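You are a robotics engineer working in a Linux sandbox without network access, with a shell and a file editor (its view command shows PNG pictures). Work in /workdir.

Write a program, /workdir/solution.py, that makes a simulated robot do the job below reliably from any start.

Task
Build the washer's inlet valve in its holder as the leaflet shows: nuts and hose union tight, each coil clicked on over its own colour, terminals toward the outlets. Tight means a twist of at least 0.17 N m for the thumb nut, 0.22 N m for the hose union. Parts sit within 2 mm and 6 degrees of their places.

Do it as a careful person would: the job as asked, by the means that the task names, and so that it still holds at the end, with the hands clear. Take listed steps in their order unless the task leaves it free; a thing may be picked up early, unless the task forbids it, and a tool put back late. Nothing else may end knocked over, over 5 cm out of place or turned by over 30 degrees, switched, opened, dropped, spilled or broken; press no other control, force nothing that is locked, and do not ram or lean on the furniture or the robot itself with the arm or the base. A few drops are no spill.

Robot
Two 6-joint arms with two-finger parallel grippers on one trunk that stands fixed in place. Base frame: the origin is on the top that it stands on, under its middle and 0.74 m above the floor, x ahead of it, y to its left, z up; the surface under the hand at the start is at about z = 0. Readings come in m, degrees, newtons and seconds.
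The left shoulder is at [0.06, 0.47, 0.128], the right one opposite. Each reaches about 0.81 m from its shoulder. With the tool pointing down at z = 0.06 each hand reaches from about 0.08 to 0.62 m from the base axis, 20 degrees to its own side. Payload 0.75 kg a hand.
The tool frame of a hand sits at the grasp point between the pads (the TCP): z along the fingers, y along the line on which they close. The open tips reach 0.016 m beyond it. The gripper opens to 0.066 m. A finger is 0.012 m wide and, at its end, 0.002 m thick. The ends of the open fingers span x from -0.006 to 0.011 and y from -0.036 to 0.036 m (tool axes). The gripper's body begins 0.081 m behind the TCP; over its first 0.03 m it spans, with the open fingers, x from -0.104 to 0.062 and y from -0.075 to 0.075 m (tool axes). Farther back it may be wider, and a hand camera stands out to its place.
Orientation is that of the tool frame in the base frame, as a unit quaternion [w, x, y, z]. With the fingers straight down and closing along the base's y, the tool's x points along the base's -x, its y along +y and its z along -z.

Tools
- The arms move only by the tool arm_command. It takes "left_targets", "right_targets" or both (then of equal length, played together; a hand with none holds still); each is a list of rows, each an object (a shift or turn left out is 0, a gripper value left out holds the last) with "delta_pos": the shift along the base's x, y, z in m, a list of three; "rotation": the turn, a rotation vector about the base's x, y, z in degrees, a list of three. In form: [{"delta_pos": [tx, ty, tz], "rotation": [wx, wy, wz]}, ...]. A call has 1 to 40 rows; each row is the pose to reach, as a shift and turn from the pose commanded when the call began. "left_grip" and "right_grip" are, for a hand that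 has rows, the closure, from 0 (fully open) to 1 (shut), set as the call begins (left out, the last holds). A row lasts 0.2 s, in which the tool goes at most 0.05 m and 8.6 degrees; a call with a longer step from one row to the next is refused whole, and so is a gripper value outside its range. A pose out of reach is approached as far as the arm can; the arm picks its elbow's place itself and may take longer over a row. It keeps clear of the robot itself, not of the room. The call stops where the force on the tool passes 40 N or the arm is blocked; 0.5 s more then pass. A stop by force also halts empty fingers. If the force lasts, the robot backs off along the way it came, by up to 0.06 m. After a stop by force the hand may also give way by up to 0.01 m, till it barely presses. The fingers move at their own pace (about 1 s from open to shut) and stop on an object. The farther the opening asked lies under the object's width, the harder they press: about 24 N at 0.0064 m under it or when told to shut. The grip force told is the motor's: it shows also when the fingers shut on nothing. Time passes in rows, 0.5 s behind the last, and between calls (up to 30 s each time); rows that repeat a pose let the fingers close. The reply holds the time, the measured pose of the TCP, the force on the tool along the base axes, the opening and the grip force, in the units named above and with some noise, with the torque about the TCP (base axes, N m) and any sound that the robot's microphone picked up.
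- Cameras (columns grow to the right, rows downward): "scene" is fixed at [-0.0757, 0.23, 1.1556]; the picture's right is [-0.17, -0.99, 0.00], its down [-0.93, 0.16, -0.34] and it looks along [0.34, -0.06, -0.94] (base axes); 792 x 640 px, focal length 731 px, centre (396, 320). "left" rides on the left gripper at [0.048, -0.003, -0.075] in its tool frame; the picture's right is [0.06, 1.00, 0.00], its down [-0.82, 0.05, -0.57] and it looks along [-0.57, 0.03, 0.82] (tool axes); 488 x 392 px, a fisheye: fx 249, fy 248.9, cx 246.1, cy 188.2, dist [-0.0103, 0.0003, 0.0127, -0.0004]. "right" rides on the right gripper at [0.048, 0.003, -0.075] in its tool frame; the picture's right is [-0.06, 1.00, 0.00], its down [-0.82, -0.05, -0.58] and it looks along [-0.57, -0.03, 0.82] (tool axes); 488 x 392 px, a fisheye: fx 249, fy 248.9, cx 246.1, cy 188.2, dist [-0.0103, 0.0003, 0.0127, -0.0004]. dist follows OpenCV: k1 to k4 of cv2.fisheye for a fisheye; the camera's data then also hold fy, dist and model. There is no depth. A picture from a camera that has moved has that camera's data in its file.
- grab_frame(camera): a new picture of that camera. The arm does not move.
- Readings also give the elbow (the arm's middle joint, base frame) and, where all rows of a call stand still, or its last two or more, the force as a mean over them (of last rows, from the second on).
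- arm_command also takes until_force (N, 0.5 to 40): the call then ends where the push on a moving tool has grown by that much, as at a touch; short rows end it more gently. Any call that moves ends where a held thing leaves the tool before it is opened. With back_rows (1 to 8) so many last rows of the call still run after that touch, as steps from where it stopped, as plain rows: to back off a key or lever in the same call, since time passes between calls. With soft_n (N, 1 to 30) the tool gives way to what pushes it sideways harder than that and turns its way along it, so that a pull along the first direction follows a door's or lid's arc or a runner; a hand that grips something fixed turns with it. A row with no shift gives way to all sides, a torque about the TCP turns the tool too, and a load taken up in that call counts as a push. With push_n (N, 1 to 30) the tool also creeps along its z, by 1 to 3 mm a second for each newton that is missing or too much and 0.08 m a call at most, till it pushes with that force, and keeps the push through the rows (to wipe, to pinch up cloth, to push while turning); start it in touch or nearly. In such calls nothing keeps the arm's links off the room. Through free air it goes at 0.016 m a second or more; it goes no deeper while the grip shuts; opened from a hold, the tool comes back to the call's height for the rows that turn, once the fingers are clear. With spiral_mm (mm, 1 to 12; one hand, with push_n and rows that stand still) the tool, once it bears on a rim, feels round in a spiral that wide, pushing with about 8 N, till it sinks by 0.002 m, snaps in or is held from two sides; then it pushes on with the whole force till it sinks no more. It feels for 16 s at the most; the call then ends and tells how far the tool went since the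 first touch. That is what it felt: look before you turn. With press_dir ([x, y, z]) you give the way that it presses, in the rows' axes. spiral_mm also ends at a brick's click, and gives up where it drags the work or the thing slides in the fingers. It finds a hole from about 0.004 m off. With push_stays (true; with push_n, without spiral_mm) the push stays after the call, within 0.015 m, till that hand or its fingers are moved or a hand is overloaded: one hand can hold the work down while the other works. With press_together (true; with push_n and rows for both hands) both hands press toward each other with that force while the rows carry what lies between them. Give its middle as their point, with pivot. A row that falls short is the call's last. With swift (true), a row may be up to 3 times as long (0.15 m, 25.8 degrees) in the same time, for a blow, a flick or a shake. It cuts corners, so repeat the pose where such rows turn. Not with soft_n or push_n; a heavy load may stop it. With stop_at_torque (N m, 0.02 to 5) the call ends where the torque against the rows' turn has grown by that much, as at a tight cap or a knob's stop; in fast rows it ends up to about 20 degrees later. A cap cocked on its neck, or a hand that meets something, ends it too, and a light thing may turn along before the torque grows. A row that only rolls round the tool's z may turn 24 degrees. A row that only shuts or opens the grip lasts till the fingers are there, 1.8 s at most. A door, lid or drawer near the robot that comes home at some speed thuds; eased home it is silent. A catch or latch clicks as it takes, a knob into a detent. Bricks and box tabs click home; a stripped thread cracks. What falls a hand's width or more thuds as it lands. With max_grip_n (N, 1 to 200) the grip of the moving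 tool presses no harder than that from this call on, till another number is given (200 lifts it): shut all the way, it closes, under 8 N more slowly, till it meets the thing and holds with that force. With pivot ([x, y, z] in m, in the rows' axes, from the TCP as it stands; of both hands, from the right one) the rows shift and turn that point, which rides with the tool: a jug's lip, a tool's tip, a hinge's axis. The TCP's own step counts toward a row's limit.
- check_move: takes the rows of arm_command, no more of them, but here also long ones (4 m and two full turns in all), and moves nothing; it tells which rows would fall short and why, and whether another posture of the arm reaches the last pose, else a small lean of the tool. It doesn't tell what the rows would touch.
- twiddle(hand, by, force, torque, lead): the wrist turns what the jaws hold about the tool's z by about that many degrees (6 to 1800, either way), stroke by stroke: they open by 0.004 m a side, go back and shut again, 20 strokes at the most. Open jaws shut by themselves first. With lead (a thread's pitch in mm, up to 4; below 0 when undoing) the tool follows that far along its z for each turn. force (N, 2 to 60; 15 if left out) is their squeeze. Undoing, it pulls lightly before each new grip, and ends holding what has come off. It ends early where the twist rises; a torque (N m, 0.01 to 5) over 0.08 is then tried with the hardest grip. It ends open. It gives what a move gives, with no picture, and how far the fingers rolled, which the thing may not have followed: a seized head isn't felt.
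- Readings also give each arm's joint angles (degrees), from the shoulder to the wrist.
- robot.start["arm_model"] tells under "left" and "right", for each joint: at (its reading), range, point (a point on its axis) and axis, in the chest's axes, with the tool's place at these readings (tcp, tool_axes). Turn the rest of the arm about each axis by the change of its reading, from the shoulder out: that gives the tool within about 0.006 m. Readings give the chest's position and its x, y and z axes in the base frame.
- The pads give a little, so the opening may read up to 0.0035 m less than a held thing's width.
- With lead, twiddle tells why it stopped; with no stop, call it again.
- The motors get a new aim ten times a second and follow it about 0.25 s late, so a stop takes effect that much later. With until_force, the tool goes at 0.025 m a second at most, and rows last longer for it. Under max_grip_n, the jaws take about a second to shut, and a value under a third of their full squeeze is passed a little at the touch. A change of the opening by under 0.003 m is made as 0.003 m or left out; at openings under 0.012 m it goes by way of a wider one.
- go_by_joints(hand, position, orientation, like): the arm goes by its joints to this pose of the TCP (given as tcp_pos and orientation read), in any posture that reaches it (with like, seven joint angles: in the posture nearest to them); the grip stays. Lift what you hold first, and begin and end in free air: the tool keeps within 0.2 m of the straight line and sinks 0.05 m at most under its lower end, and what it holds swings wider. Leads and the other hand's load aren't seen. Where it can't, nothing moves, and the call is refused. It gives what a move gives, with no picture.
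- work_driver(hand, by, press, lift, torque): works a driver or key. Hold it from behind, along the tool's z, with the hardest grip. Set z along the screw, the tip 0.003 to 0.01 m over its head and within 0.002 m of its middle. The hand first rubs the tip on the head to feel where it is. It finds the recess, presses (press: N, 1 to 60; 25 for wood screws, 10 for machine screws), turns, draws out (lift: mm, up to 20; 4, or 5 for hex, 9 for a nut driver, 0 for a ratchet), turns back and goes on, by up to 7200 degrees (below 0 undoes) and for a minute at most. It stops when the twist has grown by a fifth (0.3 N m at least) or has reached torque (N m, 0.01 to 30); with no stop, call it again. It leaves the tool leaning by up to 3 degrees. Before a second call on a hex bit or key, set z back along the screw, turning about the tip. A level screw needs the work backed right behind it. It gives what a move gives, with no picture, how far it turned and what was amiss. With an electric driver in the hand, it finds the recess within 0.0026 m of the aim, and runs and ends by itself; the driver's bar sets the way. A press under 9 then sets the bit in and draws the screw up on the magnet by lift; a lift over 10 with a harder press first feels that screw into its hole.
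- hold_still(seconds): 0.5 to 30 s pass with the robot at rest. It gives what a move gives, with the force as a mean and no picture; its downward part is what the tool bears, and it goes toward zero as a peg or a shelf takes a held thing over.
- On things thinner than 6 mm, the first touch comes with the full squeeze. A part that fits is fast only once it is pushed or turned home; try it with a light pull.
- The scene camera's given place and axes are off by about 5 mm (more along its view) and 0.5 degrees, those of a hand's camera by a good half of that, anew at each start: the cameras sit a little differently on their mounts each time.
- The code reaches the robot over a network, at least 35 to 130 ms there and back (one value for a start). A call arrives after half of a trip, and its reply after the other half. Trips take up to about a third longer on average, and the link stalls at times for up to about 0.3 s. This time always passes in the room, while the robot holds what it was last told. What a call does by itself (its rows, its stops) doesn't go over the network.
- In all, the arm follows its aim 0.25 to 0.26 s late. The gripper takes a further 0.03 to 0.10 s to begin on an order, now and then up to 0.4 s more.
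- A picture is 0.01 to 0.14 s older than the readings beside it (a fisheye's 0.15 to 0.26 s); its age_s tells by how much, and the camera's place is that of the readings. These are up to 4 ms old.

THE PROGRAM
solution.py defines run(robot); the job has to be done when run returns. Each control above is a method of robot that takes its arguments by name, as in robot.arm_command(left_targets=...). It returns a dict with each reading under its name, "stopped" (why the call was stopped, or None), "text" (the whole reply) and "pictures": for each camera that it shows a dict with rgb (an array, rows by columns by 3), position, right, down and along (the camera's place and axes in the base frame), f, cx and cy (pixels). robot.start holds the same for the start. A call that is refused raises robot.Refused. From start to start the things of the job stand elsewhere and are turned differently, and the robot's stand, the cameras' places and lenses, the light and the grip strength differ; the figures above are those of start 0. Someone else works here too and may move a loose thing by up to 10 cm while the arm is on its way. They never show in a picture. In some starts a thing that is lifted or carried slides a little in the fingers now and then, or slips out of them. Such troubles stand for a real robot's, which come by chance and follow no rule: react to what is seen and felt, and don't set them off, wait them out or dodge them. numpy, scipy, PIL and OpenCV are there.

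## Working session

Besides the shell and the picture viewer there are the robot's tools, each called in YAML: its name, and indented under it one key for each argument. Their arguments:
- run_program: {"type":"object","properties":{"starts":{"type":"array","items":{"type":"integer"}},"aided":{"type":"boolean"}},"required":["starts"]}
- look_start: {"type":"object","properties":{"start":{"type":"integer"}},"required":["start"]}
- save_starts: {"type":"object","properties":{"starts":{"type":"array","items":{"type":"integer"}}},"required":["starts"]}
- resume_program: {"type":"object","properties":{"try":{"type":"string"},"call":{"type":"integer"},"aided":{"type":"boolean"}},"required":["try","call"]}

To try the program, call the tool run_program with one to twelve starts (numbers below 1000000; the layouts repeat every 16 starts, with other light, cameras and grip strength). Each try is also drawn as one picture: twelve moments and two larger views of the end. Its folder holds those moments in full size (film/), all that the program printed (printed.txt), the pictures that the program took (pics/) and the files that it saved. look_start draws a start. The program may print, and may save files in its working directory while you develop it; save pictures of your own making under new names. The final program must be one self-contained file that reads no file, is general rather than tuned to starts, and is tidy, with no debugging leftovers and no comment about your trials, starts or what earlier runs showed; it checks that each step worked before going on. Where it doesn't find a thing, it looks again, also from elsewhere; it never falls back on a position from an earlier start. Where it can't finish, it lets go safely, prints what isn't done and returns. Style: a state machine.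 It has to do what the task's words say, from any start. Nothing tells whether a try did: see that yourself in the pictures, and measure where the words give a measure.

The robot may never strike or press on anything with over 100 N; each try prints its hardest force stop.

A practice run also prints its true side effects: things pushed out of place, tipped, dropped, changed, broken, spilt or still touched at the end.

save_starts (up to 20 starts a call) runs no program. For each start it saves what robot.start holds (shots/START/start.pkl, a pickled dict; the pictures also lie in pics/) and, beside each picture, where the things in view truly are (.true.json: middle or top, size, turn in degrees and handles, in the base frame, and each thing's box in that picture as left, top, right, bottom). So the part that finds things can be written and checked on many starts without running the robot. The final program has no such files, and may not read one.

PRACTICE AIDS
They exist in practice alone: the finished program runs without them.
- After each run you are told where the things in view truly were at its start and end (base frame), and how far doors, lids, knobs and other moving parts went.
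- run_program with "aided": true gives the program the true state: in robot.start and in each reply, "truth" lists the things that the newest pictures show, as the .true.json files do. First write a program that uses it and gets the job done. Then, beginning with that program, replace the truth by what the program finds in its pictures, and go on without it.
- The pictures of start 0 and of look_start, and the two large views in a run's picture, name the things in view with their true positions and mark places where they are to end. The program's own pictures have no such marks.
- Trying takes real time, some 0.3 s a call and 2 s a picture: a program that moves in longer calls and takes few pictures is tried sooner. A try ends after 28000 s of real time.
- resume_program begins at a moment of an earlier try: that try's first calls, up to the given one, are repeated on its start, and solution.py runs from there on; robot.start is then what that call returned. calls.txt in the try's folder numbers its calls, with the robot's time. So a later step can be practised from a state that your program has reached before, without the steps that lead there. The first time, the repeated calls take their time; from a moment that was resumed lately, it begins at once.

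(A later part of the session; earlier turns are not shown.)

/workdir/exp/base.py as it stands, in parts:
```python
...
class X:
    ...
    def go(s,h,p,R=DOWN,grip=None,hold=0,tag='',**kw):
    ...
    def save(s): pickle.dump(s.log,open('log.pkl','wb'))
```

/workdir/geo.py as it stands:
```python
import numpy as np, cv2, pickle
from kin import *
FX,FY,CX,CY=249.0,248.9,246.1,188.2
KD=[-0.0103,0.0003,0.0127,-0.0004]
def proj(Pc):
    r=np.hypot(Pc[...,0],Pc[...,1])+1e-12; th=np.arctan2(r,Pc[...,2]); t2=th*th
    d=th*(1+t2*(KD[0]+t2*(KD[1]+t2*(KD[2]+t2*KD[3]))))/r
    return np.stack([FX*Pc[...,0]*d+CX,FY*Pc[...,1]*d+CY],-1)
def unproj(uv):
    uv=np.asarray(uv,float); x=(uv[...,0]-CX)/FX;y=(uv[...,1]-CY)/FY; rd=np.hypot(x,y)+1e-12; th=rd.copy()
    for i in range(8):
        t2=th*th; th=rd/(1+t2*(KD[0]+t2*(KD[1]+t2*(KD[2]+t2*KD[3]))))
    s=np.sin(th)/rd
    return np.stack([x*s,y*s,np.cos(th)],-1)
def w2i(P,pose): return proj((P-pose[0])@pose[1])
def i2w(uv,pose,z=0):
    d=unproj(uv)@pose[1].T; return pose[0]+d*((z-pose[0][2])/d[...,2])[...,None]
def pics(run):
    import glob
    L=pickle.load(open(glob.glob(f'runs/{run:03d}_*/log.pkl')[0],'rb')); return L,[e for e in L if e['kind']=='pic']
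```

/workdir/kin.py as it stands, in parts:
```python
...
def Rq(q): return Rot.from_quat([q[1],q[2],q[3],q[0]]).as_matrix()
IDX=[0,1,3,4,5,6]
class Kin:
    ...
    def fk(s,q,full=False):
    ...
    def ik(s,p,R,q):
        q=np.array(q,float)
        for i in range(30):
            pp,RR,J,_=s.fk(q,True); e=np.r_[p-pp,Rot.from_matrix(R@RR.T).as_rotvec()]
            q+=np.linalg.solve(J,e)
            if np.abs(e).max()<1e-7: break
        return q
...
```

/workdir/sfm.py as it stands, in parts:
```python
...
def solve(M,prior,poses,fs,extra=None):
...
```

View /workdir/v/m.png

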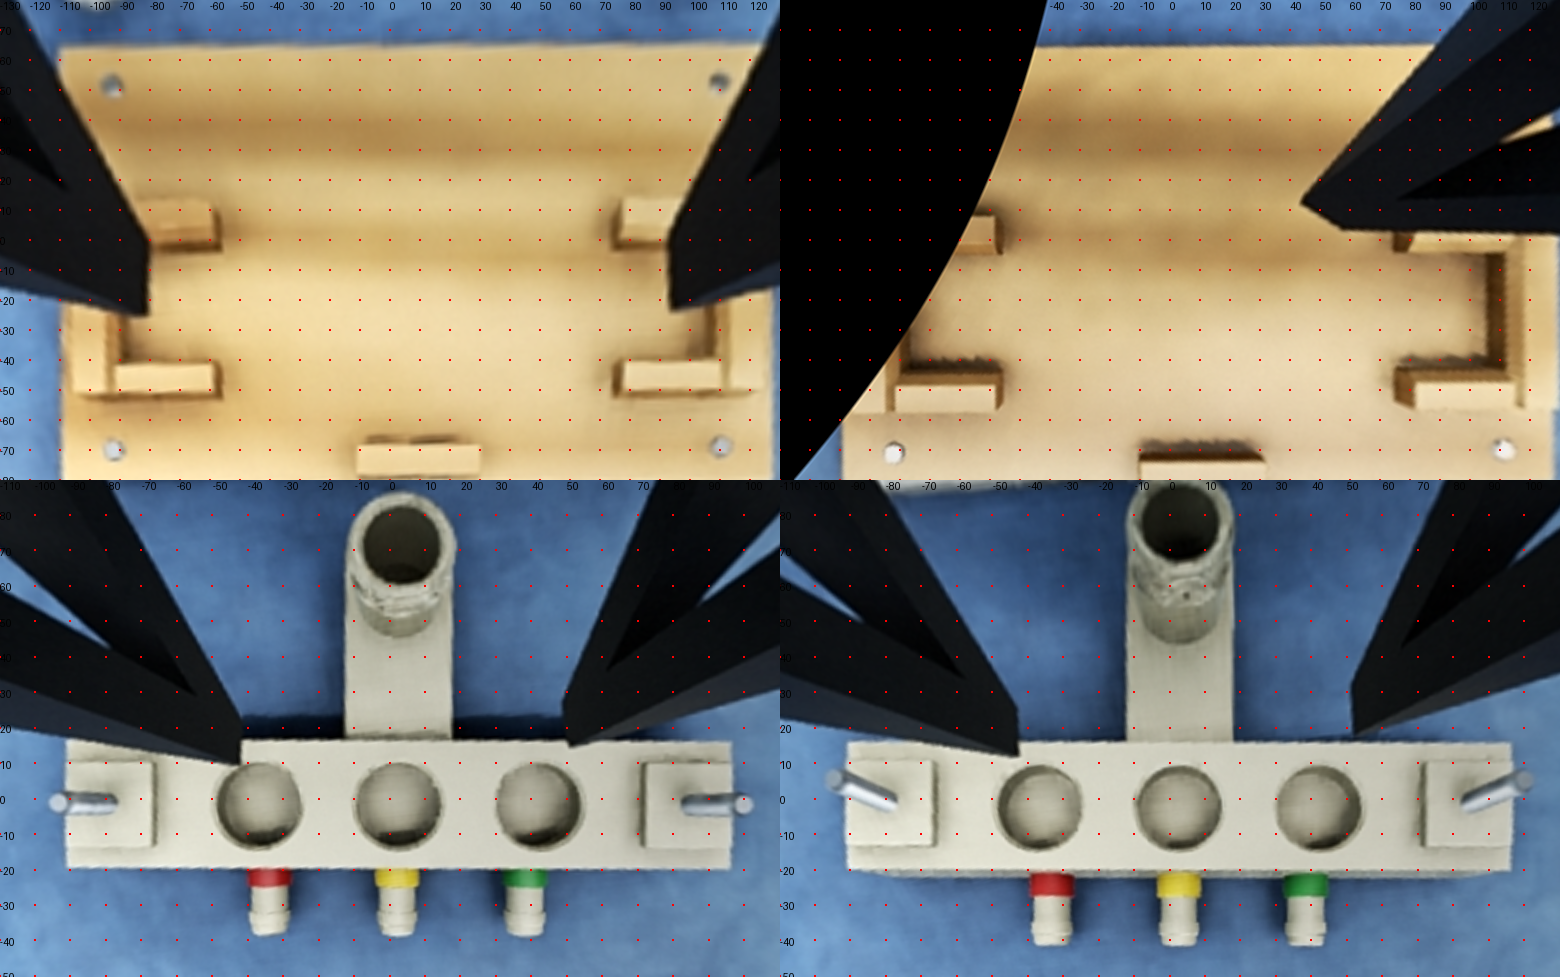

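```bash
cd /workdir; mkdir -p src; cat > src/a_head.py <<'EOF'
"""Builds the washer's inlet valve in its holder."""
import cv2
import numpy as np
from scipy.spatial.transform import Rotation

MM = 1e-3
DEG = np.pi / 180
EX, EY, EZ = np.eye(3)


# ---------------------------------------------------------------- geometry

def turn(vector):
    """Rotation matrix of a rotation vector in radians."""
    return cv2.Rodrigues(np.asarray(vector, float))[0]


def turn_vector(matrix):
    return Rotation.from_matrix(matrix).as_rotvec()


def squared_up(matrix):
    u, _, v = np.linalg.svd(matrix)
    return u @ v


def unit(vector):
    return vector / np.linalg.norm(vector, axis=-1, keepdims=True)


def wrapped(angle, period=2 * np.pi):
    return (angle + period / 2) % period - period / 2


class Pose:
    """A place and its axes; a @ b chains poses, a(points) maps points out of the frame."""

    def __init__(self, p=(0, 0, 0), R=None):
        self.p = np.array(p, float)
        self.R = np.eye(3) if R is None else np.array(R, float)

    def __matmul__(self, other):
        return Pose(self.p + self.R @ other.p, self.R @ other.R)

    def __call__(self, points):
        return np.asarray(points) @ self.R.T + self.p

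    @property
    def inverse(self):
        return Pose(-self.R.T @ self.p, self.R.T)

    @property
    def yaw(self):
        return np.arctan2(self.R[1, 0], self.R[0, 0])

    @property
    def tilt(self):
        return np.arccos(np.clip(self.R[2, 2], -1, 1))

    def moved(self, shift=(0, 0, 0), rotation=(0, 0, 0)):
        """Shifted, and turned about its own origin, along the outer axes."""
        return Pose(self.p + shift, turn(rotation) @ self.R)

    def raised(self, height):
        return Pose(self.p + height * EZ, self.R)

    def way_to(self, other):
        return np.r_[other.p - self.p, turn_vector(other.R @ self.R.T)]


def upright(x, y, z=0.0, yaw=0.0):
    return Pose((x, y, z), turn(yaw * EZ))
EOF
cat > src/b_shapes.py <<'EOF'


# ---------------------------------------------------------------- shapes (given in mm)

class Line:
    """A straight edge that hides nothing."""

    def __init__(self, start, end):
        self.start, self.end = np.array(start) * MM, np.array(end) * MM

    def edges(self, eye, step):
        return line_points(self.start, self.end, step)

    def hides(self, eye, points):
        return np.zeros(len(points), bool)


class Ring:
    """A level circle that hides nothing, such as the rim of a hole."""

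    def __init__(self, radius, z, x=0.0, y=0.0):
        self.radius, self.centre = radius * MM, np.array([x, y, z]) * MM

    def edges(self, eye, step):
        return circle_points(self.centre, self.radius, EX, EY, step)

    def hides(self, eye, points):
        return np.zeros(len(points), bool)


class Box:
    """A block; its edges are left out where plain is set."""

    def __init__(self, xs, ys, zs, plain=False):
        self.low, self.high = np.sort(np.array([xs, ys, zs]) * MM, axis=1).T
        self.plain = plain

    def edges(self, eye, step):
        found = [(np.zeros((0, 3)), np.zeros((0, 3)))]
        for axis in () if self.plain else range(3):
            u, v = (axis + 1) % 3, (axis + 2) % 3
            for a in (self.low, self.high):
                for b in (self.low, self.high):
                    start = self.low.copy()
                    start[u], start[v] = a[u], b[v]
                    end = start.copy()
                    end[axis] = self.high[axis]
                    found.append(line_points(start, end, step))
        return joined(found)

    def hides(self, eye, points):
        ray = points - eye + 1e-12
        a, b = (self.low + SKIN - eye) / ray, (self.high - SKIN - eye) / ray
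        enter, leave = np.minimum(a, b).max(1), np.maximum(a, b).min(1)
        return (enter < leave) & (enter < 1) & (leave > 0)


class Rod:
    """A cylinder along z (or along y, at height y then); rims names the ends that show an edge."""

    def __init__(self, radius, span, x=0.0, y=0.0, rims=(0, 1), along_y=False, sides=True):
        self.radius, self.span, self.rims, self.sides = radius * MM, np.array(span) * MM, rims, sides
        self.u, self.v, self.axis = (EX, EZ, EY) if along_y else (EX, EY, EZ)
        self.foot = (x * self.u + y * self.v) * MM

    def edges(self, eye, step):
        found = [circle_points(self.foot + self.span[i] * self.axis, self.radius, self.u, self.v, step)
                 for i in self.rims]
        a, b = (eye - self.foot) @ self.u, (eye - self.foot) @ self.v
        if self.sides and np.hypot(a, b) > 1.5 * self.radius:
            spread = np.arccos(self.radius / np.hypot(a, b))
            for angle in np.arctan2(b, a) + np.array([-spread, spread]):
                side = self.foot + self.radius * (np.cos(angle) * self.u + np.sin(angle) * self.v)
                found.append(line_points(side + self.span[0] * self.axis, side + self.span[1] * self.axis, step))
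        return joined(found + [(np.zeros((0, 3)), np.zeros((0, 3)))])

    def hides(self, eye, points):
        axes = np.array([self.u, self.v, self.axis]).T
        start, ray = (eye - self.foot) @ axes, (points - eye) @ axes + 1e-12
        a, b = (ray[:, :2] ** 2).sum(1), ray[:, :2] @ start[:2]
        root = b * b - a * (start[:2] @ start[:2] - (self.radius - SKIN) ** 2)
        half = np.sqrt(np.maximum(root, 0))
        low, high = (self.span.min() + SKIN - start[2]) / ray[:, 2], (self.span.max() - SKIN - start[2]) / ray[:, 2]
        enter = np.maximum((-b - half) / a, np.minimum(low, high))
        leave = np.minimum((-b + half) / a, np.maximum(low, high))
        return (root > 0) & (enter < leave) & (enter < 1) & (leave > 0)


SKIN = 0.05 * MM


def joined(pairs):
    return np.vstack([pair[0] for pair in pairs]), np.vstack([pair[1] for pair in pairs])


def line_points(start, end, step):
    count = max(1, int(np.linalg.norm(end - start) / step + 0.377))
    share = (np.arange(count)[:, None] + 0.5) / count
    return start + share * (end - start), np.tile(unit(end - start), (count, 1))


def circle_points(centre, radius, u, v, step):
    count = max(12, int(2 * np.pi * radius / step))
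    angle = np.arange(count)[:, None] * 2 * np.pi / count
    return centre + radius * (np.cos(angle) * u + np.sin(angle) * v), np.cos(angle) * v - np.sin(angle) * u


def hidden(shape, eye, points):
    """Which points (in the shape's frame) the shape hides from the eye."""
    mask = np.zeros(len(points), bool)
    for piece in shape:
        mask |= piece.hides(eye, points)
    return mask
EOF
cat > dev.py <<'EOF'
import sys,pickle,glob,time
for f in sorted(glob.glob('/workdir/src/[a-c]_*.py')): exec(compile(open(f).read(),f,'exec'))
from geo import proj,unproj,pics,campose
from PIL import Image,ImageDraw
np.set_printoptions(precision=2,suppress=True,linewidth=200)
def fingermask(rgb):
    g=cv2.GaussianBlur(rgb.astype(np.float32).max(2),(0,0),1)
    m=(g<55).astype(np.uint8); n,lab,st,_=cv2.connectedComponentsWithStats(m)
    m=np.isin(lab,[i for i in range(1,n) if st[i,4]>3000]).astype(np.uint8)
    return cv2.dilate(m,np.ones((9,9)))>0
def measure(img,uv,nrm,reach,thr=3):
    s=np.arange(-reach-1.5,reach+1.51,.5); tan=nrm[:,::-1]*[1,-1]
    pr=sum(cv2.remap(img,(uv[:,None]+s[None,:,None]*nrm[:,None]+k*tan[:,None]).astype(np.float32),None,cv2.INTER_CUBIC,borderMode=cv2.BORDER_REPLICATE) for k in(-1,0,1))/3
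    g=np.linalg.norm(pr[:,2:]-pr[:,:-2],axis=2); s=s[1:-1]
    pk=(g[:,1:-1]>=g[:,:-2])&(g[:,1:-1]>g[:,2:]); sc=np.sqrt(g[:,1:-1])*pk*np.exp(-.5*(s[1:-1]/reach*1.3)**2)
    k=sc.argmax(1)+1; i=np.arange(len(uv)); a,b,c=g[i,k-1],g[i,k],g[i,k+1]
    return s[k]+.25*(a-c)/(a-2*b+c-1e-6),b*(sc.max(1)>0)
def samples(shape,T,step):
    eye=T.inverse.p; P,D=joined([p.edges(eye,step) for p in shape]); return P,D,eye
def fitdims(make,prm,views,obj,free_cam=True,step=2*MM,reaches=(8,6,4,3,2,2,1.5,1.5),fixed=(),objfree=(0,1,5),camsig=(1e-3,.003),quiet=False):
    """views: list of (rgb,Pose). obj Pose."""
    names=[k for k in prm if k not in fixed]; p0=dict(prm); prm=dict(prm); cams=[v[1] for v in views]; n=len(views); N=len(names)+6+6*n
    imgs=[cv2.GaussianBlur(v[0].astype(np.float32),(0,0),.6) for v in views]; masks=[fingermask(v[0]) for v in views]
    for reach in reaches:
        H=np.zeros((N,N));g=np.zeros(N);E=[]
        sh=make(**prm); shp=[make(**{**prm,k:prm[k]+1e-3}) for k in names]
        for i in range(n):
            T=cams[i].inverse@obj; P,D,eye=samples(sh,T,step); uv=proj(T(P)); t=unit(proj(T(P+D*1e-4))-uv+1e-12); nr=t[:,::-1]*[1,-1]
            ok=~hidden(sh,eye,P)&(uv>6).all(1)&(uv<[482,386]).all(1); ui=np.clip(uv.round().astype(int),0,[487,391]); ok&=~masks[i][ui[:,1],ui[:,0]]
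            if ok.sum()<5: continue
            d,m=measure(imgs[i],uv[ok],nr[ok],reach); J=np.zeros((ok.sum(),N)); f=lambda u:((u-uv)*nr).sum(1)[ok]
            for j,s in enumerate(shp):
                Q=samples(s,T,step)[0]
                if len(Q)==len(P): J[:,j]=f(proj(T(Q)))/1e-3
            for j in range(6):
                e=np.zeros(6);e[j]=1e-6
                J[:,len(names)+j]=f(proj((cams[i].inverse@obj.moved(e[:3],e[3:]))(P)))/1e-6
                J[:,len(names)+6+6*i+j]=f(proj((cams[i].moved(e[:3],e[3:]).inverse@obj)(P)))/1e-6
            w=np.clip(m/25,0,1)**2/(1+(d/(reach*.3))**2)**2; H+=J.T@(J*w[:,None]); g+=J.T@(w*d); E.append(d[m>15])
        pw=np.r_[np.ones(len(names))/3**2,[1e2 if j in objfree else 1e14 for j in range(6)],np.tile([camsig[0]**-2]*3+[camsig[1]**-2]*3,n)*(1 if free_cam else 1e6)]*4
        dev=np.r_[[prm[k]-p0[k] for k in names],np.zeros(6),np.concatenate([v[1].way_to(c) for v,c in zip(views,cams)])]
        x=np.linalg.solve(H+np.diag(pw),g-pw*dev)
        for j,k in enumerate(names): prm[k]+=x[j]
        y=x[len(names):]; obj=obj.moved(y[:3],y[3:6]); cams=[c.moved(y[6+6*i:9+6*i],y[9+6*i:12+6*i]) for i,c in enumerate(cams)]
    if not quiet: print({k:round(float(v),2) for k,v in prm.items()},'obj',obj.p*1000,round(obj.yaw/DEG,2),'mad',np.median(np.abs(np.concatenate(E))).round(2))
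    return prm,obj,cams
def overlay(rgb,cam,items,scale=3,size=None,step=1.5*MM):
    im=Image.fromarray(rgb).resize((rgb.shape[1]*scale,rgb.shape[0]*scale),Image.BICUBIC); d=ImageDraw.Draw(im); U=[]
    for sh,obj in items:
        T=cam.inverse@obj; P,D,eye=samples(sh,T,step); uv=(proj(T(P[~hidden(sh,eye,P)]))+.5)*scale-.5; U.append(uv)
        for u,v in uv: d.rectangle([u-.5,v-.5,u+.5,v+.5],fill=(255,0,255))
    if size:
        U=np.vstack(U); c=(U.min(0)+U.max(0))/2; im=im.crop((int(c[0]-size[0]/2),int(c[1]-size[1]/2),int(c[0]-size[0]/2)+size[0],int(c[1]-size[1]/2)+size[1]))
    return im
def sheet(ims,cols,out='/workdir/v/m.png',labels=None):
    w=max(i.width for i in ims);h=max(i.height for i in ims); W=Image.new('RGB',(w*cols,h*((len(ims)+cols-1)//cols)))
    for k,i in enumerate(ims):
        W.paste(i,((k%cols)*w,(k//cols)*h))
        if labels: ImageDraw.Draw(W).text(((k%cols)*w+2,(k//cols)*h+2),str(labels[k]),fill='yellow')
    W.save(out)
EOF
cat > t.py <<'EOF'
from dev import *
P,poses,cnt,M,K=pickle.load(open('sfm1.pkl','rb'))
V=lambda idx:[(P[i]['pic']['rgb'],Pose(*poses[i])) for i in idx]
def body(L,W,H,pitch,rb,ps,pw,ph,sx,sr,sh,aw,al,ah,iy,ir,ii,ih,oz,orr,ol,o2,o3):
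    s=[Box((-L,L),(-W,W),(0,H)),Box((-aw,aw),(W,al),(0,ah)),Rod(ir,(ah,ih),0,iy),Ring(ii,ih,0,iy)]
    for k in(-1,0,1): s+=[Ring(rb,H,k*pitch),Rod(orr,(-W,-ol),k*pitch,oz,along_y=True),Rod(o2,(-ol,-o3),k*pitch,oz,along_y=True,rims=(1,))]
    for k in(-1,1): s+=[Box((k*sx-ps,k*sx+ps),(-pw,pw),(H,ph)),Rod(sr,(ph,sh),k*sx)]
    return s
v=V(range(20,31))
prm,obj,c=fitdims(body,dict(L=94,W=18,H=26,pitch=40,rb=12.3,ps=12,pw=12,ph=29,sx=80,sr=2.5,sh=48,aw=15,al=76,ah=20,iy=62,ir=13,ii=9,ih=42,oz=13,orr=6.5,ol=26,o2=5.5,o3=42),v,upright(.4135,.3705,0,-92*DEG),camsig=(.4e-3,.002))
sheet([overlay(v[i][0],c[i],[(body(**prm),obj)],2,(760,480)) for i in(2,4,6,10)],2)
def holder(L,W,y0,H,sx,sy,sz,sr): return [Box((-L,L),(y0-W,y0+W),(0,H))]+[Ring(sr,sz,a*sx,y0+b*sy) for a in(-1,1) for b in(-1,1)]
v=V([i for i in range(20) if cnt[i]>25])
prm,obj,c=fitdims(holder,dict(L=118,W=73,y0=0,H=10,sx=101,sy=61,sz=10.5,sr=3.5),v,upright(.303,.078,0,-90*DEG),fixed=['y0'],camsig=(.4e-3,.002))
EOF
python3 t.py
```

```text
{'L': 95.61, 'W': 18.44, 'H': 22.73, 'pitch': 40.42, 'rb': 12.16, 'ps': 12.13, 'pw': 12.03, 'ph': 26.34, 'sx': 81.64, 'sr': 2.86, 'sh': 46.27, 'aw': 16.04, 'al': 77.83, 'ah': 16.51, 'iy': 63.72, 'ir': 13.27, 'ii': 9.5, 'ih': 41.68, 'oz': 8.42, 'orr': 6.6, 'ol': 25.47, 'o2': 5.58, 'o3': 40.53} obj [414.04 369.48   0.  ] -92.19 mad 0.25
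{'L': 118.34, 'W': 73.09, 'y0': 0.0, 'H': 10.69, 'sx': 100.89, 'sy': 61.1, 'sz': 11.43, 'sr': 2.61} obj [303.41  76.37   0.  ] -89.67 mad 0.14
```

View /workdir/v/m.png

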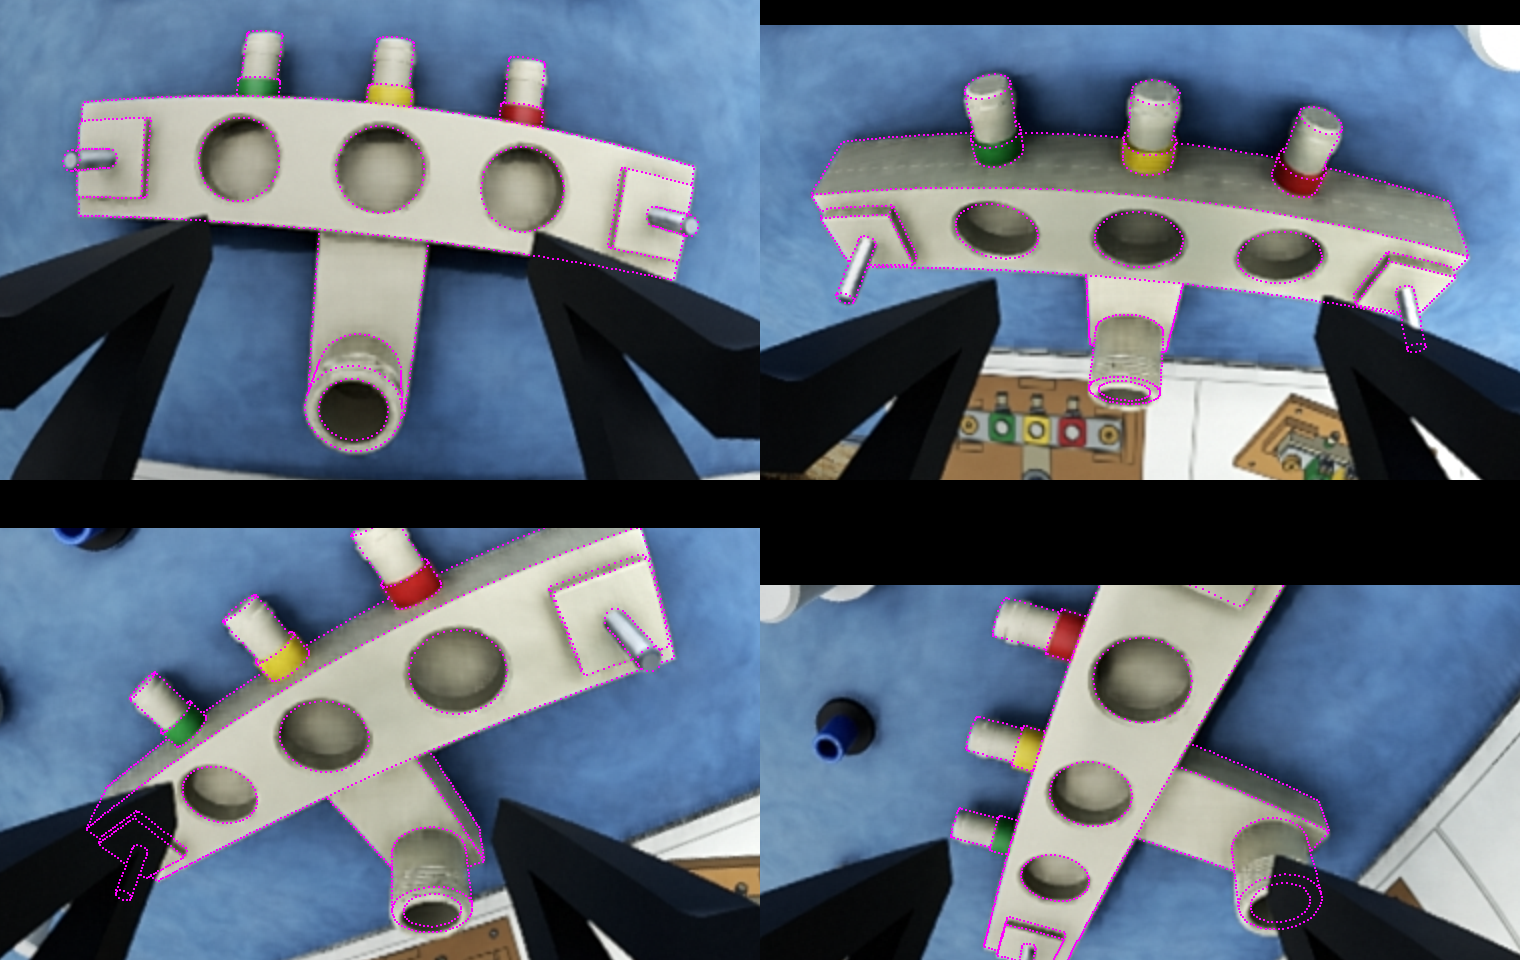

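```bash
cd /workdir; cat > t.py <<'EOF'
import pickle,numpy as np
from kin import *
np.set_printoptions(precision=3,suppress=True,linewidth=200)
L=pickle.load(open('runs/004_start0/log.pkl','rb'))
K=Kin(L[0]['arm_model']['left'],np.array(L[0]['chest position']))
E=[];T=[];Q=[]
for e in L:
    if e['kind']=='move' and e['hand']=='left':
        q=np.radians(np.array(e['left_joint angles'])[IDX]); qc=K.ik(*e['cmd'],q); qa=K.ik(np.array(e['left_tcp_pos']),Rq(e['left_orientation']),q)
        J=K.fk(q,True)[2]; E.append(np.degrees(qc-qa)); T.append(J.T@np.r_[e['left_wrist_force'],e['left_torque']]); Q.append(np.degrees(qa-q))
E=np.array(E);T=np.array(T); print('ik-vs-joint',np.std(Q,0))
for j in range(6):
    c=np.polyfit(E[:,j],T[:,j],1); print(j,'Nm/deg %.3f'%c[0],'Kp %.1f'%(c[0]*57.3),'zero at %.2f'%(-c[1]/c[0]),'resid deg %.3f'%(np.std(np.polyval(c,E[:,j])-T[:,j])/abs(c[0])),'range',T[:,j].min().round(2),T[:,j].max().round(2))
print(L[-2]['text'])
L=pickle.load(open('runs/005_start0/log.pkl','rb'))
for e in L[1:100:4]:
    if e['kind']=='move' and e['hand']=='left': pass
n=0
for e in L[:100]:
    if e['kind']=='move' and e['hand']=='left':
        q=np.radians(np.array(e['left_joint angles'])[IDX]); J=K.fk(q,True)[2]; n+=1
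        if n>1 and n<22: print(np.degrees(q-ql).round(0),(J.T@np.r_[e['left_wrist_force'],e['left_torque']]).round(2),np.degrees(K.ik(*e['cmd'],q)-q).round(2))
        ql=q
EOF
python3 t.py
```

```text
ik-vs-joint [0.035 0.04  0.049 0.044 0.059 0.062]
0 Nm/deg -0.318 Kp -18.2 zero at -0.04 resid deg 0.679 range -0.53 0.76
1 Nm/deg -0.372 Kp -21.3 zero at 0.72 resid deg 1.637 range -1.11 1.61
2 Nm/deg -3.123 Kp -179.0 zero at -0.99 resid deg 0.306 range -2.72 2.24
3 Nm/deg -0.087 Kp -5.0 zero at 0.63 resid deg 1.229 range -0.23 0.38
4 Nm/deg 1.265 Kp 72.5 zero at 0.59 resid deg 0.611 range -1.68 1.21
5 Nm/deg -0.032 Kp -1.8 zero at 0.11 resid deg 0.676 range -0.06 0.06
time_s: 114.7
left_tcp_pos: [0.2672, 0.1045, 0.0818]
left_orientation: [-0.002, 0.0, 1.0, 0.007]
left_wrist_force: [0.5, -0.6, -2.8]
left_torque: [-0.18, -0.1, -0.03]
left_opening: 0.066
left_grasp_force: 0.1
left_joint angles: [60.6, 17.3, 0.0, 95.3, -0.2, 68.2, 60.5]
left_elbow: [0.1319, 0.343, 0.397]
right_tcp_pos: [0.2977, -0.2504, 0.2248]
right_orientation: [0.001, 0.001, 1.0, 0.005]
right_wrist_force: [-0.2, 0.1, -0.6]
right_torque: [0.03, 0.02, 0.02]
right_opening: 0.066
right_grasp_force: 0.0
right_joint angles: [42.5, -7.1, 0.0, 98.7, 0.4, 87.9, 42.5]
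right_elbow: [0.076, -0.455, 0.4331]
left joints allow a turn about the tool's z of: [230.0, -110.0]
chest position: [0.0001, -0.0, 0.1282]
chest axes: [[1.0, 0.0, 0.0], [0.0, 1.0, 0.0], [0.0, 0.0, 1.0]]
[ -3.   6.   7.   0. -13.  -3.] [ 0.25 -0.46 -0.3   0.11  0.12  0.01] [-0.25  0.88 -0.62  0.14  0.16 -0.51]
[ -7.   7. -12.  12.  15.  -9.] [ 0.15  0.58  2.48 -0.32  1.53 -0.02] [-0.04  0.91 -1.63  0.15  0.81 -0.08]
[  4.   6. -10.  -7.  10. -34.] [0.45 0.24 1.86 0.2  1.31 0.04] [ 0.34  0.35 -0.93 -0.4   0.23  0.03]
[  3. -11.  23.  -4. -25.   3.] [-0.36 -0.22 -2.49 -0.12 -1.54  0.  ] [ 0.14 -0.7  -0.42 -0.58 -0.14  0.19]
[  8. -20.  30. -18. -32.  20.] [ 0.17  0.02 -1.78 -0.04 -0.87  0.05] [ 0.43 -0.3  -0.14 -0.94 -0.26  1.23]
[  9.  11. -16. -11.  22.  51.] [-0.8   0.29  1.86  0.19  0.97  0.01] [-0.16  0.62 -1.35  0.53  0.47 -0.45]
[-16.   8. -15.  28.  10.   0.] [-0.17  0.57  2.02 -0.17  1.04 -0.05] [-0.18  0.6  -0.79  0.65  0.18 -0.14]
[  -1.   -1.    0.    1.    2. -111.] [ 0.11  0.3  -2.03 -0.03 -1.81  0.02] [ 0.24 -1.08 -0.06 -0.62 -0.02  0.09]
[ -8. -17.  30.  19. -33. -20.] [-0.05  0.41 -1.63  0.09 -0.92 -0.04] [ 0.28 -0.82  0.68 -0.6  -1.5   0.39]
[ 12.  22. -39. -27.  43. -14.] [-0.3   0.59  2.19  0.07  1.21  0.04] [ 0.65 -0.14  0.15 -0.88 -0.93  0.55]
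[-4. -9.  8.  8. -3. 54.] [ 0.09  0.14 -2.35 -0.03 -1.62 -0.01] [ 0.24 -1.49  0.9  -0.7  -1.07  0.79]
[  4.  21. -19.  -1.  -3.  64.] [ 0.12  0.17  2.04  0.1   1.69 -0.01] [ 0.31  1.11 -2.21  0.14  0.92  0.45]
[ -3.  17. -29.   8.  25. -32.] [0.56 0.81 2.46 0.01 2.29 0.06] [-0.    1.31 -2.92 -0.22  1.62  0.11]
[ 11. -29.  56. -31. -55.  24.] [ 0.13 -0.24 -2.29 -0.2  -1.25  0.03] [ 0.28 -0.75 -0.59 -0.59  0.15  0.77]
[ -8.  14. -29.  23.  31. -71.] [-0.07  0.9   2.5  -0.09  1.61  0.02] [ 0.26  0.5  -1.1  -0.71  0.14  0.62]
[-11. -25.  42.  -1. -17.  69.] [ 0.28  0.13 -2.25  0.11 -1.4   0.  ] [-0.07 -0.4  -0.68 -0.06  0.3   0.36]
[ -3.  10. -15.   5.  19. -35.] [ 0.06  0.26  1.92 -0.15  1.05 -0.  ] [ 0.16  0.85 -1.21 -0.2   0.43  0.28]
[ 12. -23.  37. -30. -46.  32.] [ 0.15  0.57 -1.27 -0.04 -0.71  0.04] [ 0.48 -0.24 -0.33 -0.45 -0.06  0.89]
[ -8.  13. -23.  26.  29. -77.] [ 0.02  0.37  1.69 -0.04  0.76  0.02] [ 0.33  0.51 -0.58 -0.92 -0.49  0.89]
[-19. -22.   9.  -1.  13.  61.] [ 0.12  0.05 -1.76 -0.01 -1.38 -0.05] [ 0.32 -0.15  0.06 -0.27  0.02  0.66]
```

```bash
cd /workdir; (sed -n '5,$p' kin.py | sed '/^def campose/,$d'; echo "def rv(v): return Rot.from_rotvec(v).as_matrix()") > exp/kin_part.py; cat > exp/e4.py <<'EOF'
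def run(robot):
    x=X(robot); st=robot.start
    K=Kin(st['arm_model']['left'],np.array(st['chest position']))
    x.go('right',[0.3,-0.25,0.22])
    r=x.go('left',[0.27,0.10,0.12],hold=5)
    q0=K.ik(*x.cmd['left'],np.radians(np.array(r['left_joint angles'])[IDX]))
    for j,A in [(0,.8),(1,1.4),(2,1.4),(3,1.0),(4,1.0),(5,1.0)]:
        for d in np.r_[np.arange(1,17),np.arange(15,-17,-1),np.arange(-15,1)]*A/16:
            q=q0.copy(); q[j]+=np.radians(d)
            x.go('left',*K.fk(q),tag=(j,d))
    x.save()
EOF
cat exp/base.py exp/kin_part.py exp/e4.py > solution.py
```

```text
(no output)
```

run_program:
  starts: [0,1]

```text
start 0: the program ran to its end; ended at 313 s after 386 calls; force stops 0; side effects: none; picture: runs/006_start0/film.png
truly, at the start (base frame, m): valve body middle [0.435, 0.371, 0.024], turned -92.0 degrees; diaphragm middle [0.177, 0.224, 0.008], turned -85.0 degrees; plunger middle [0.188, -0.09, 0.02], turned -123.0 degrees; guide tube middle [0.41, 0.188, 0.021], turned -79.0 degrees; diaphragm middle [0.328, 0.362, 0.008], turned -112.0 degrees; plunger middle [0.166, -0.124, 0.02], turned -123.0 degrees; guide tube middle [0.328, 0.275, 0.021], turned -99.0 degrees; diaphragm middle [0.228, 0.392, 0.008], turned -93.0 degrees; plunger middle [0.144, -0.157, 0.02], turned -123.0 degrees; guide tube middle [0.329, 0.426, 0.021], turned -105.0 degrees; clamp plate middle [0.493, -0.064, 0.016], turned -100.0 degrees; inlet strainer middle [0.19, 0.314, 0.014], turned -122.0 degrees; seal ring middle [0.118, -0.196, 0.025], turned -123.0 degrees; red coil middle [0.263, -0.257, 0.013], turned -93.0 degrees; yellow coil middle [0.327, -0.078, 0.013], turned -94.0 degrees; green coil middle [0.348, -0.135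, 0.013], turned -60.0 degrees
truly, at the end (base frame, m): valve body middle [0.435, 0.371, 0.024], turned -92.0 degrees; diaphragm middle [0.177, 0.224, 0.008], turned -85.0 degrees; plunger middle [0.188, -0.09, 0.02], turned -123.0 degrees; guide tube middle [0.41, 0.188, 0.021], turned -79.0 degrees; diaphragm middle [0.328, 0.362, 0.008], turned -112.0 degrees; plunger middle [0.166, -0.124, 0.02], turned -123.0 degrees; guide tube middle [0.328, 0.275, 0.021], turned -99.0 degrees; diaphragm middle [0.228, 0.392, 0.008], turned -93.0 degrees; plunger middle [0.144, -0.157, 0.02], turned -123.0 degrees; guide tube middle [0.329, 0.426, 0.021], turned -105.0 degrees; clamp plate middle [0.493, -0.064, 0.016], turned -100.0 degrees; inlet strainer middle [0.19, 0.314, 0.014], turned -122.0 degrees; seal ring middle [0.118, -0.196, 0.025], turned -123.0 degrees; red coil middle [0.263, -0.257, 0.013], turned -93.0 degrees; yellow coil middle [0.327, -0.078, 0.013], turned -94.0 degrees; green coil middle [0.348, -0.135, 0.013], turned -60.0 degrees

start 1: the program ran to its end; ended at 324 s after 386 calls; force stops 0; side effects: none; picture: runs/006_start1/film.png
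truly, at the start (base frame, m): valve body middle [0.459, 0.303, 0.024], turned -87.0 degrees; diaphragm middle [0.278, 0.252, 0.008], turned -128.0 degrees; plunger middle [0.124, -0.069, 0.02], turned -84.0 degrees; guide tube middle [0.363, 0.253, 0.021], turned -96.0 degrees; diaphragm middle [0.207, 0.215, 0.008], turned -105.0 degrees; plunger middle [0.128, -0.109, 0.02], turned -84.0 degrees; guide tube middle [0.352, 0.307, 0.021], turned -86.0 degrees; diaphragm middle [0.146, 0.367, 0.008], turned -70.0 degrees; plunger middle [0.133, -0.148, 0.02], turned -84.0 degrees; guide tube middle [0.338, 0.386, 0.021], turned -91.0 degrees; clamp plate middle [0.491, -0.103, 0.016], turned -88.0 degrees; inlet strainer middle [0.215, 0.439, 0.014], turned -122.0 degrees; seal ring middle [0.138, -0.195, 0.025], turned -84.0 degrees; red coil middle [0.277, -0.262, 0.013], turned -107.0 degrees; yellow coil middle [0.284, -0.09, 0.013], turned -109.0 degrees; green coil middle [0.233, -0.17, 0.013], turned -69.0 degrees
truly, at the end (base frame, m): valve body middle [0.459, 0.303, 0.024], turned -87.0 degrees; diaphragm middle [0.278, 0.252, 0.008], turned -128.0 degrees; plunger middle [0.124, -0.069, 0.02], turned -84.0 degrees; guide tube middle [0.363, 0.253, 0.021], turned -96.0 degrees; diaphragm middle [0.207, 0.215, 0.008], turned -105.0 degrees; plunger middle [0.128, -0.109, 0.02], turned -84.0 degrees; guide tube middle [0.352, 0.307, 0.021], turned -86.0 degrees; diaphragm middle [0.146, 0.367, 0.008], turned -70.0 degrees; plunger middle [0.133, -0.148, 0.02], turned -84.0 degrees; guide tube middle [0.338, 0.386, 0.021], turned -91.0 degrees; clamp plate middle [0.491, -0.103, 0.016], turned -88.0 degrees; inlet strainer middle [0.215, 0.439, 0.014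], turned -122.0 degrees; seal ring middle [0.138, -0.195, 0.025], turned -84.0 degrees; red coil middle [0.277, -0.262, 0.013], turned -107.0 degrees; yellow coil middle [0.284, -0.09, 0.013], turned -109.0 degrees; green coil middle [0.233, -0.17, 0.013], turned -69.0 degrees
```

```bash
cd /workdir; ls -la --time-style=full-iso solution.py runs/006_start*/log.pkl; cat > plot.py <<'EOF'
from PIL import Image,ImageDraw
import numpy as np
def plot(series,size=(400,300),title='',xl=None,yl=None,line=True):
    im=Image.new('RGB',size,'white'); d=ImageDraw.Draw(im)
    X=np.concatenate([s[0] for s in series]);Y=np.concatenate([s[1] for s in series])
    xl=xl or (X.min(),X.max()+1e-9); yl=yl or (Y.min(),Y.max()+1e-9)
    f=lambda x,y:(35+(x-xl[0])/(xl[1]-xl[0])*(size[0]-45),size[1]-15-(y-yl[0])/(yl[1]-yl[0])*(size[1]-30))
    for t in np.linspace(0,1,5):
        x=xl[0]+t*(xl[1]-xl[0]);y=yl[0]+t*(yl[1]-yl[0]); d.line([f(x,yl[0]),f(x,yl[1])],fill='#ddd'); d.line([f(xl[0],y),f(xl[1],y)],fill='#ddd'); d.text((f(x,0)[0]-12,size[1]-12),'%.2f'%x,fill='black'); d.text((0,f(0,y)[1]-5),'%.2f'%y,fill='black')
    for s,c in zip(series,['red','blue','green','orange','purple','black']*4):
        p=[f(a,b) for a,b in zip(*s)]
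        if line: d.line(p,fill=c)
        for u,v in p: d.rectangle([u-1,v-1,u+1,v+1],fill=c)
    d.text((40,0),title,fill='black'); return im
EOF
cat > t.py <<'EOF'
from dev import *
from kin import *
from plot import plot
S=[[] for j in range(6)]
for run in('runs/006_start0','runs/006_start1'):
    L=pickle.load(open(run+'/log.pkl','rb')); K=Kin(L[0]['arm_model']['left'],np.array(L[0]['chest position']))
    for j in range(6):
        D=[];Q=[];F=[]
        for e in L:
            if isinstance(e.get('tag'),tuple) and e['tag'][0]==j:
                q=np.radians(np.array(e['left_joint angles'])[IDX]); p,R,J,_=K.fk(q,True)
                A=np.vstack([J[:3]/1e-4,J[3:]/np.radians(.06),np.eye(6)/np.radians(.035)]); b=np.r_[(e['left_tcp_pos']-p)/1e-4,turn_vector(Rq(e['left_orientation'])@R.T)/np.radians(.06),np.zeros(6)]
                q=q+np.linalg.lstsq(A,b,rcond=None)[0]; D.append(e['tag'][1]);Q.append(np.degrees(q));F.append(e['left_wrist_force']+e['left_torque'])
        Q=np.array(Q);D=np.array(D);F=np.array(F); S[j].append((D,Q[:,j]-Q[:,j].mean())); lead=D-Q[:,j]
        print(j,'dF/dlead(deg)',np.polyfit(lead,F,1)[0],'other joints ptp',np.ptp(Q,axis=0))
    print(J.round(2))
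sheet([plot(S[j],title='j%d'%j,size=(480,360)) for j in range(6)],3)
EOF
python3 t.py
```

```text
-rw-r--r-- 1 agent agent 781958 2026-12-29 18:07:43.098576097 +0000 runs/006_start0/log.pkl
-rw-r--r-- 1 agent agent 781868 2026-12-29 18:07:52.670576447 +0000 runs/006_start1/log.pkl
-rw-r--r-- 1 agent agent   3171 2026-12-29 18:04:22.338568760 +0000 solution.py
0 dF/dlead(deg) [-0.77  2.34 -1.33 -0.09 -0.12 -0.04] other joints ptp [1.39 0.45 0.38 0.49 0.42 0.82]
1 dF/dlead(deg) [-2.39  4.76  1.38  0.01  0.06  0.  ] other joints ptp [0.36 1.42 0.35 0.22 0.58 0.55]
2 dF/dlead(deg) [ 2.93 -4.91  2.97 -0.04  0.14  0.01] other joints ptp [0.08 0.56 2.5  0.12 0.69 0.04]
3 dF/dlead(deg) [ 1.66 -1.23 -0.11  0.1  -0.21 -0.07] other joints ptp [0.05 0.11 0.32 1.5  0.62 0.33]
4 dF/dlead(deg) [ 0.82 -2.83 -0.54 -0.22 -0.21 -0.  ] other joints ptp [0.12 0.07 0.44 0.25 1.61 0.4 ]
5 dF/dlead(deg) [-0.35  0.4   0.26  0.   -0.04 -0.03] other joints ptp [0.11 0.09 0.22 0.32 0.6  1.79]
[[-0.37 -0.   -0.14 -0.17 -0.1  -0.  ]
 [-0.21  0.01  0.25 -0.09  0.17  0.  ]
 [-0.   -0.42 -0.29 -0.    0.    0.  ]
 [ 0.    0.87  0.87 -0.47  0.87  0.  ]
 [ 0.    0.49  0.49  0.84  0.49 -0.01]
 [-1.    0.   -0.    0.28 -0.    1.  ]]
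0 dF/dlead(deg) [-2.98  6.9  -2.24 -0.37 -0.34 -0.09] other joints ptp [1.3  0.32 0.31 0.29 0.35 0.71]
1 dF/dlead(deg) [-2.41  4.49  1.59 -0.01  0.05 -0.  ] other joints ptp [0.09 1.41 0.26 0.28 0.45 0.12]
2 dF/dlead(deg) [ 4.38 -8.09  4.44 -0.06  0.11  0.03] other joints ptp [0.09 0.43 2.34 0.21 0.58 0.13]
3 dF/dlead(deg) [ 2.57 -3.93  1.36  0.27 -0.01 -0.07] other joints ptp [0.15 0.14 0.4  1.71 0.24 0.4 ]
4 dF/dlead(deg) [ 2.71 -4.13 -0.43 -0.26 -0.13  0.01] other joints ptp [0.11 0.07 0.19 0.41 1.22 0.23]
5 dF/dlead(deg) [ 0.03  0.35  0.8   0.12 -0.03 -0.05] other joints ptp [0.1  0.05 0.12 0.23 0.3  1.63]
[[-0.37 -0.   -0.14 -0.17 -0.1   0.  ]
 [-0.21  0.01  0.25 -0.09  0.17  0.  ]
 [-0.   -0.42 -0.29 -0.    0.    0.  ]
 [ 0.    0.87  0.87 -0.47  0.87  0.  ]
 [ 0.    0.49  0.49  0.84  0.49 -0.  ]
 [-1.    0.    0.    0.28 -0.    1.  ]]
```

View /workdir/v/m.png

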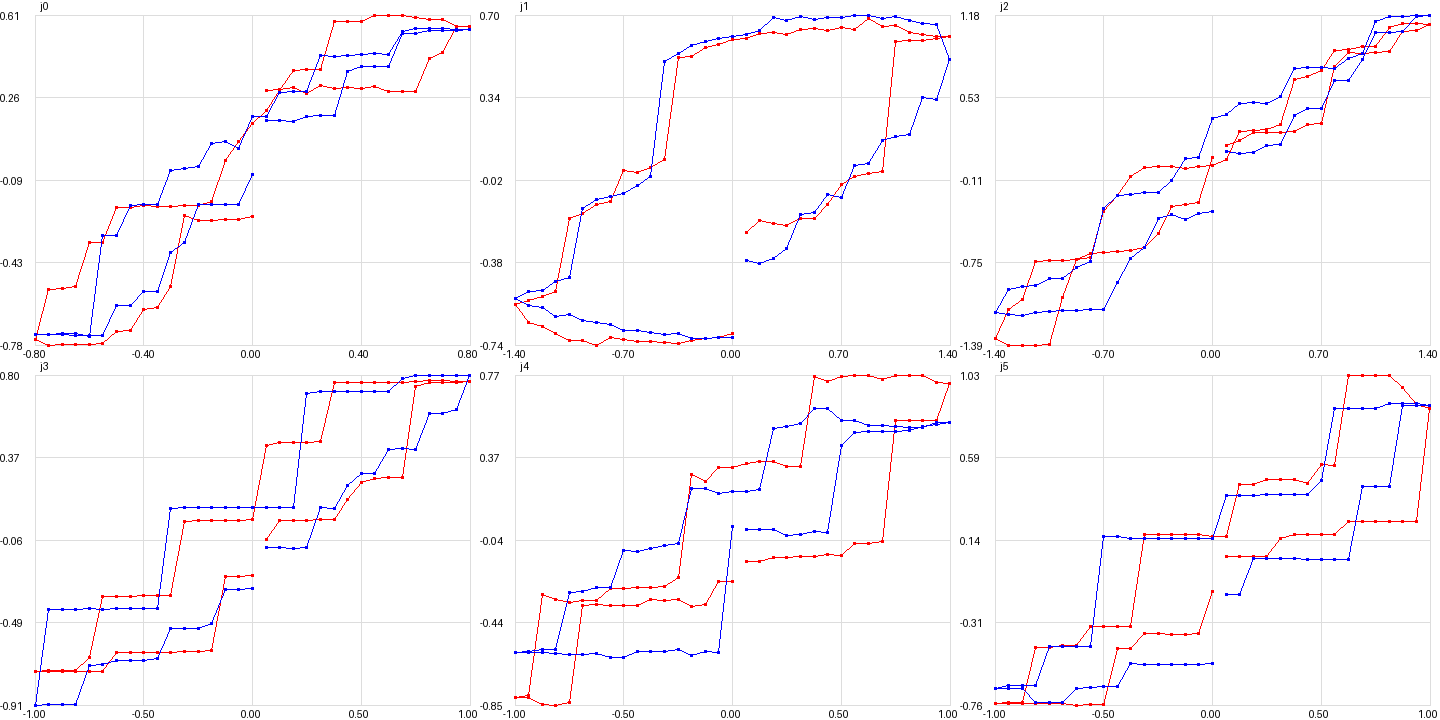

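```bash
cd /workdir; cat > t.py <<'EOF'
from dev import *
from kin import *
from plot import plot
ims=[]
for run in('runs/006_start0',):
    L=pickle.load(open(run+'/log.pkl','rb')); K=Kin(L[0]['arm_model']['left'],np.array(L[0]['chest position']))
    for j in (0,1,4):
        D=[];Q=[];F=[]
        for e in L:
            if isinstance(e.get('tag'),tuple) and e['tag'][0]==j:
                q=np.radians(np.array(e['left_joint angles'])[IDX]); p,R,J,_=K.fk(q,True)
                A=np.vstack([J[:3]/1e-4,J[3:]/np.radians(.06),np.eye(6)/np.radians(.035)]); b=np.r_[(e['left_tcp_pos']-p)/1e-4,turn_vector(Rq(e['left_orientation'])@R.T)/np.radians(.06),np.zeros(6)]
                q=q+np.linalg.lstsq(A,b,rcond=None)[0]; D.append(e['tag'][1]);Q.append(np.degrees(q));F.append(e['left_wrist_force']+e['left_torque'])
        Q=np.array(Q);D=np.array(D);F=np.array(F); n=np.arange(len(D))
        ims.append(plot([(n,Q[:,k]-Q[:,k].mean()) for k in range(6)],title='j%d red,blue,green,orange,purple,black'%j,size=(750,360)))
        ims.append(plot([(n,F[:,k]*(1 if k<3 else 10)) for k in range(6)],title='F',size=(750,360)))
sheet(ims,2)
EOF
python3 t.py
```

```text
(no output)
```

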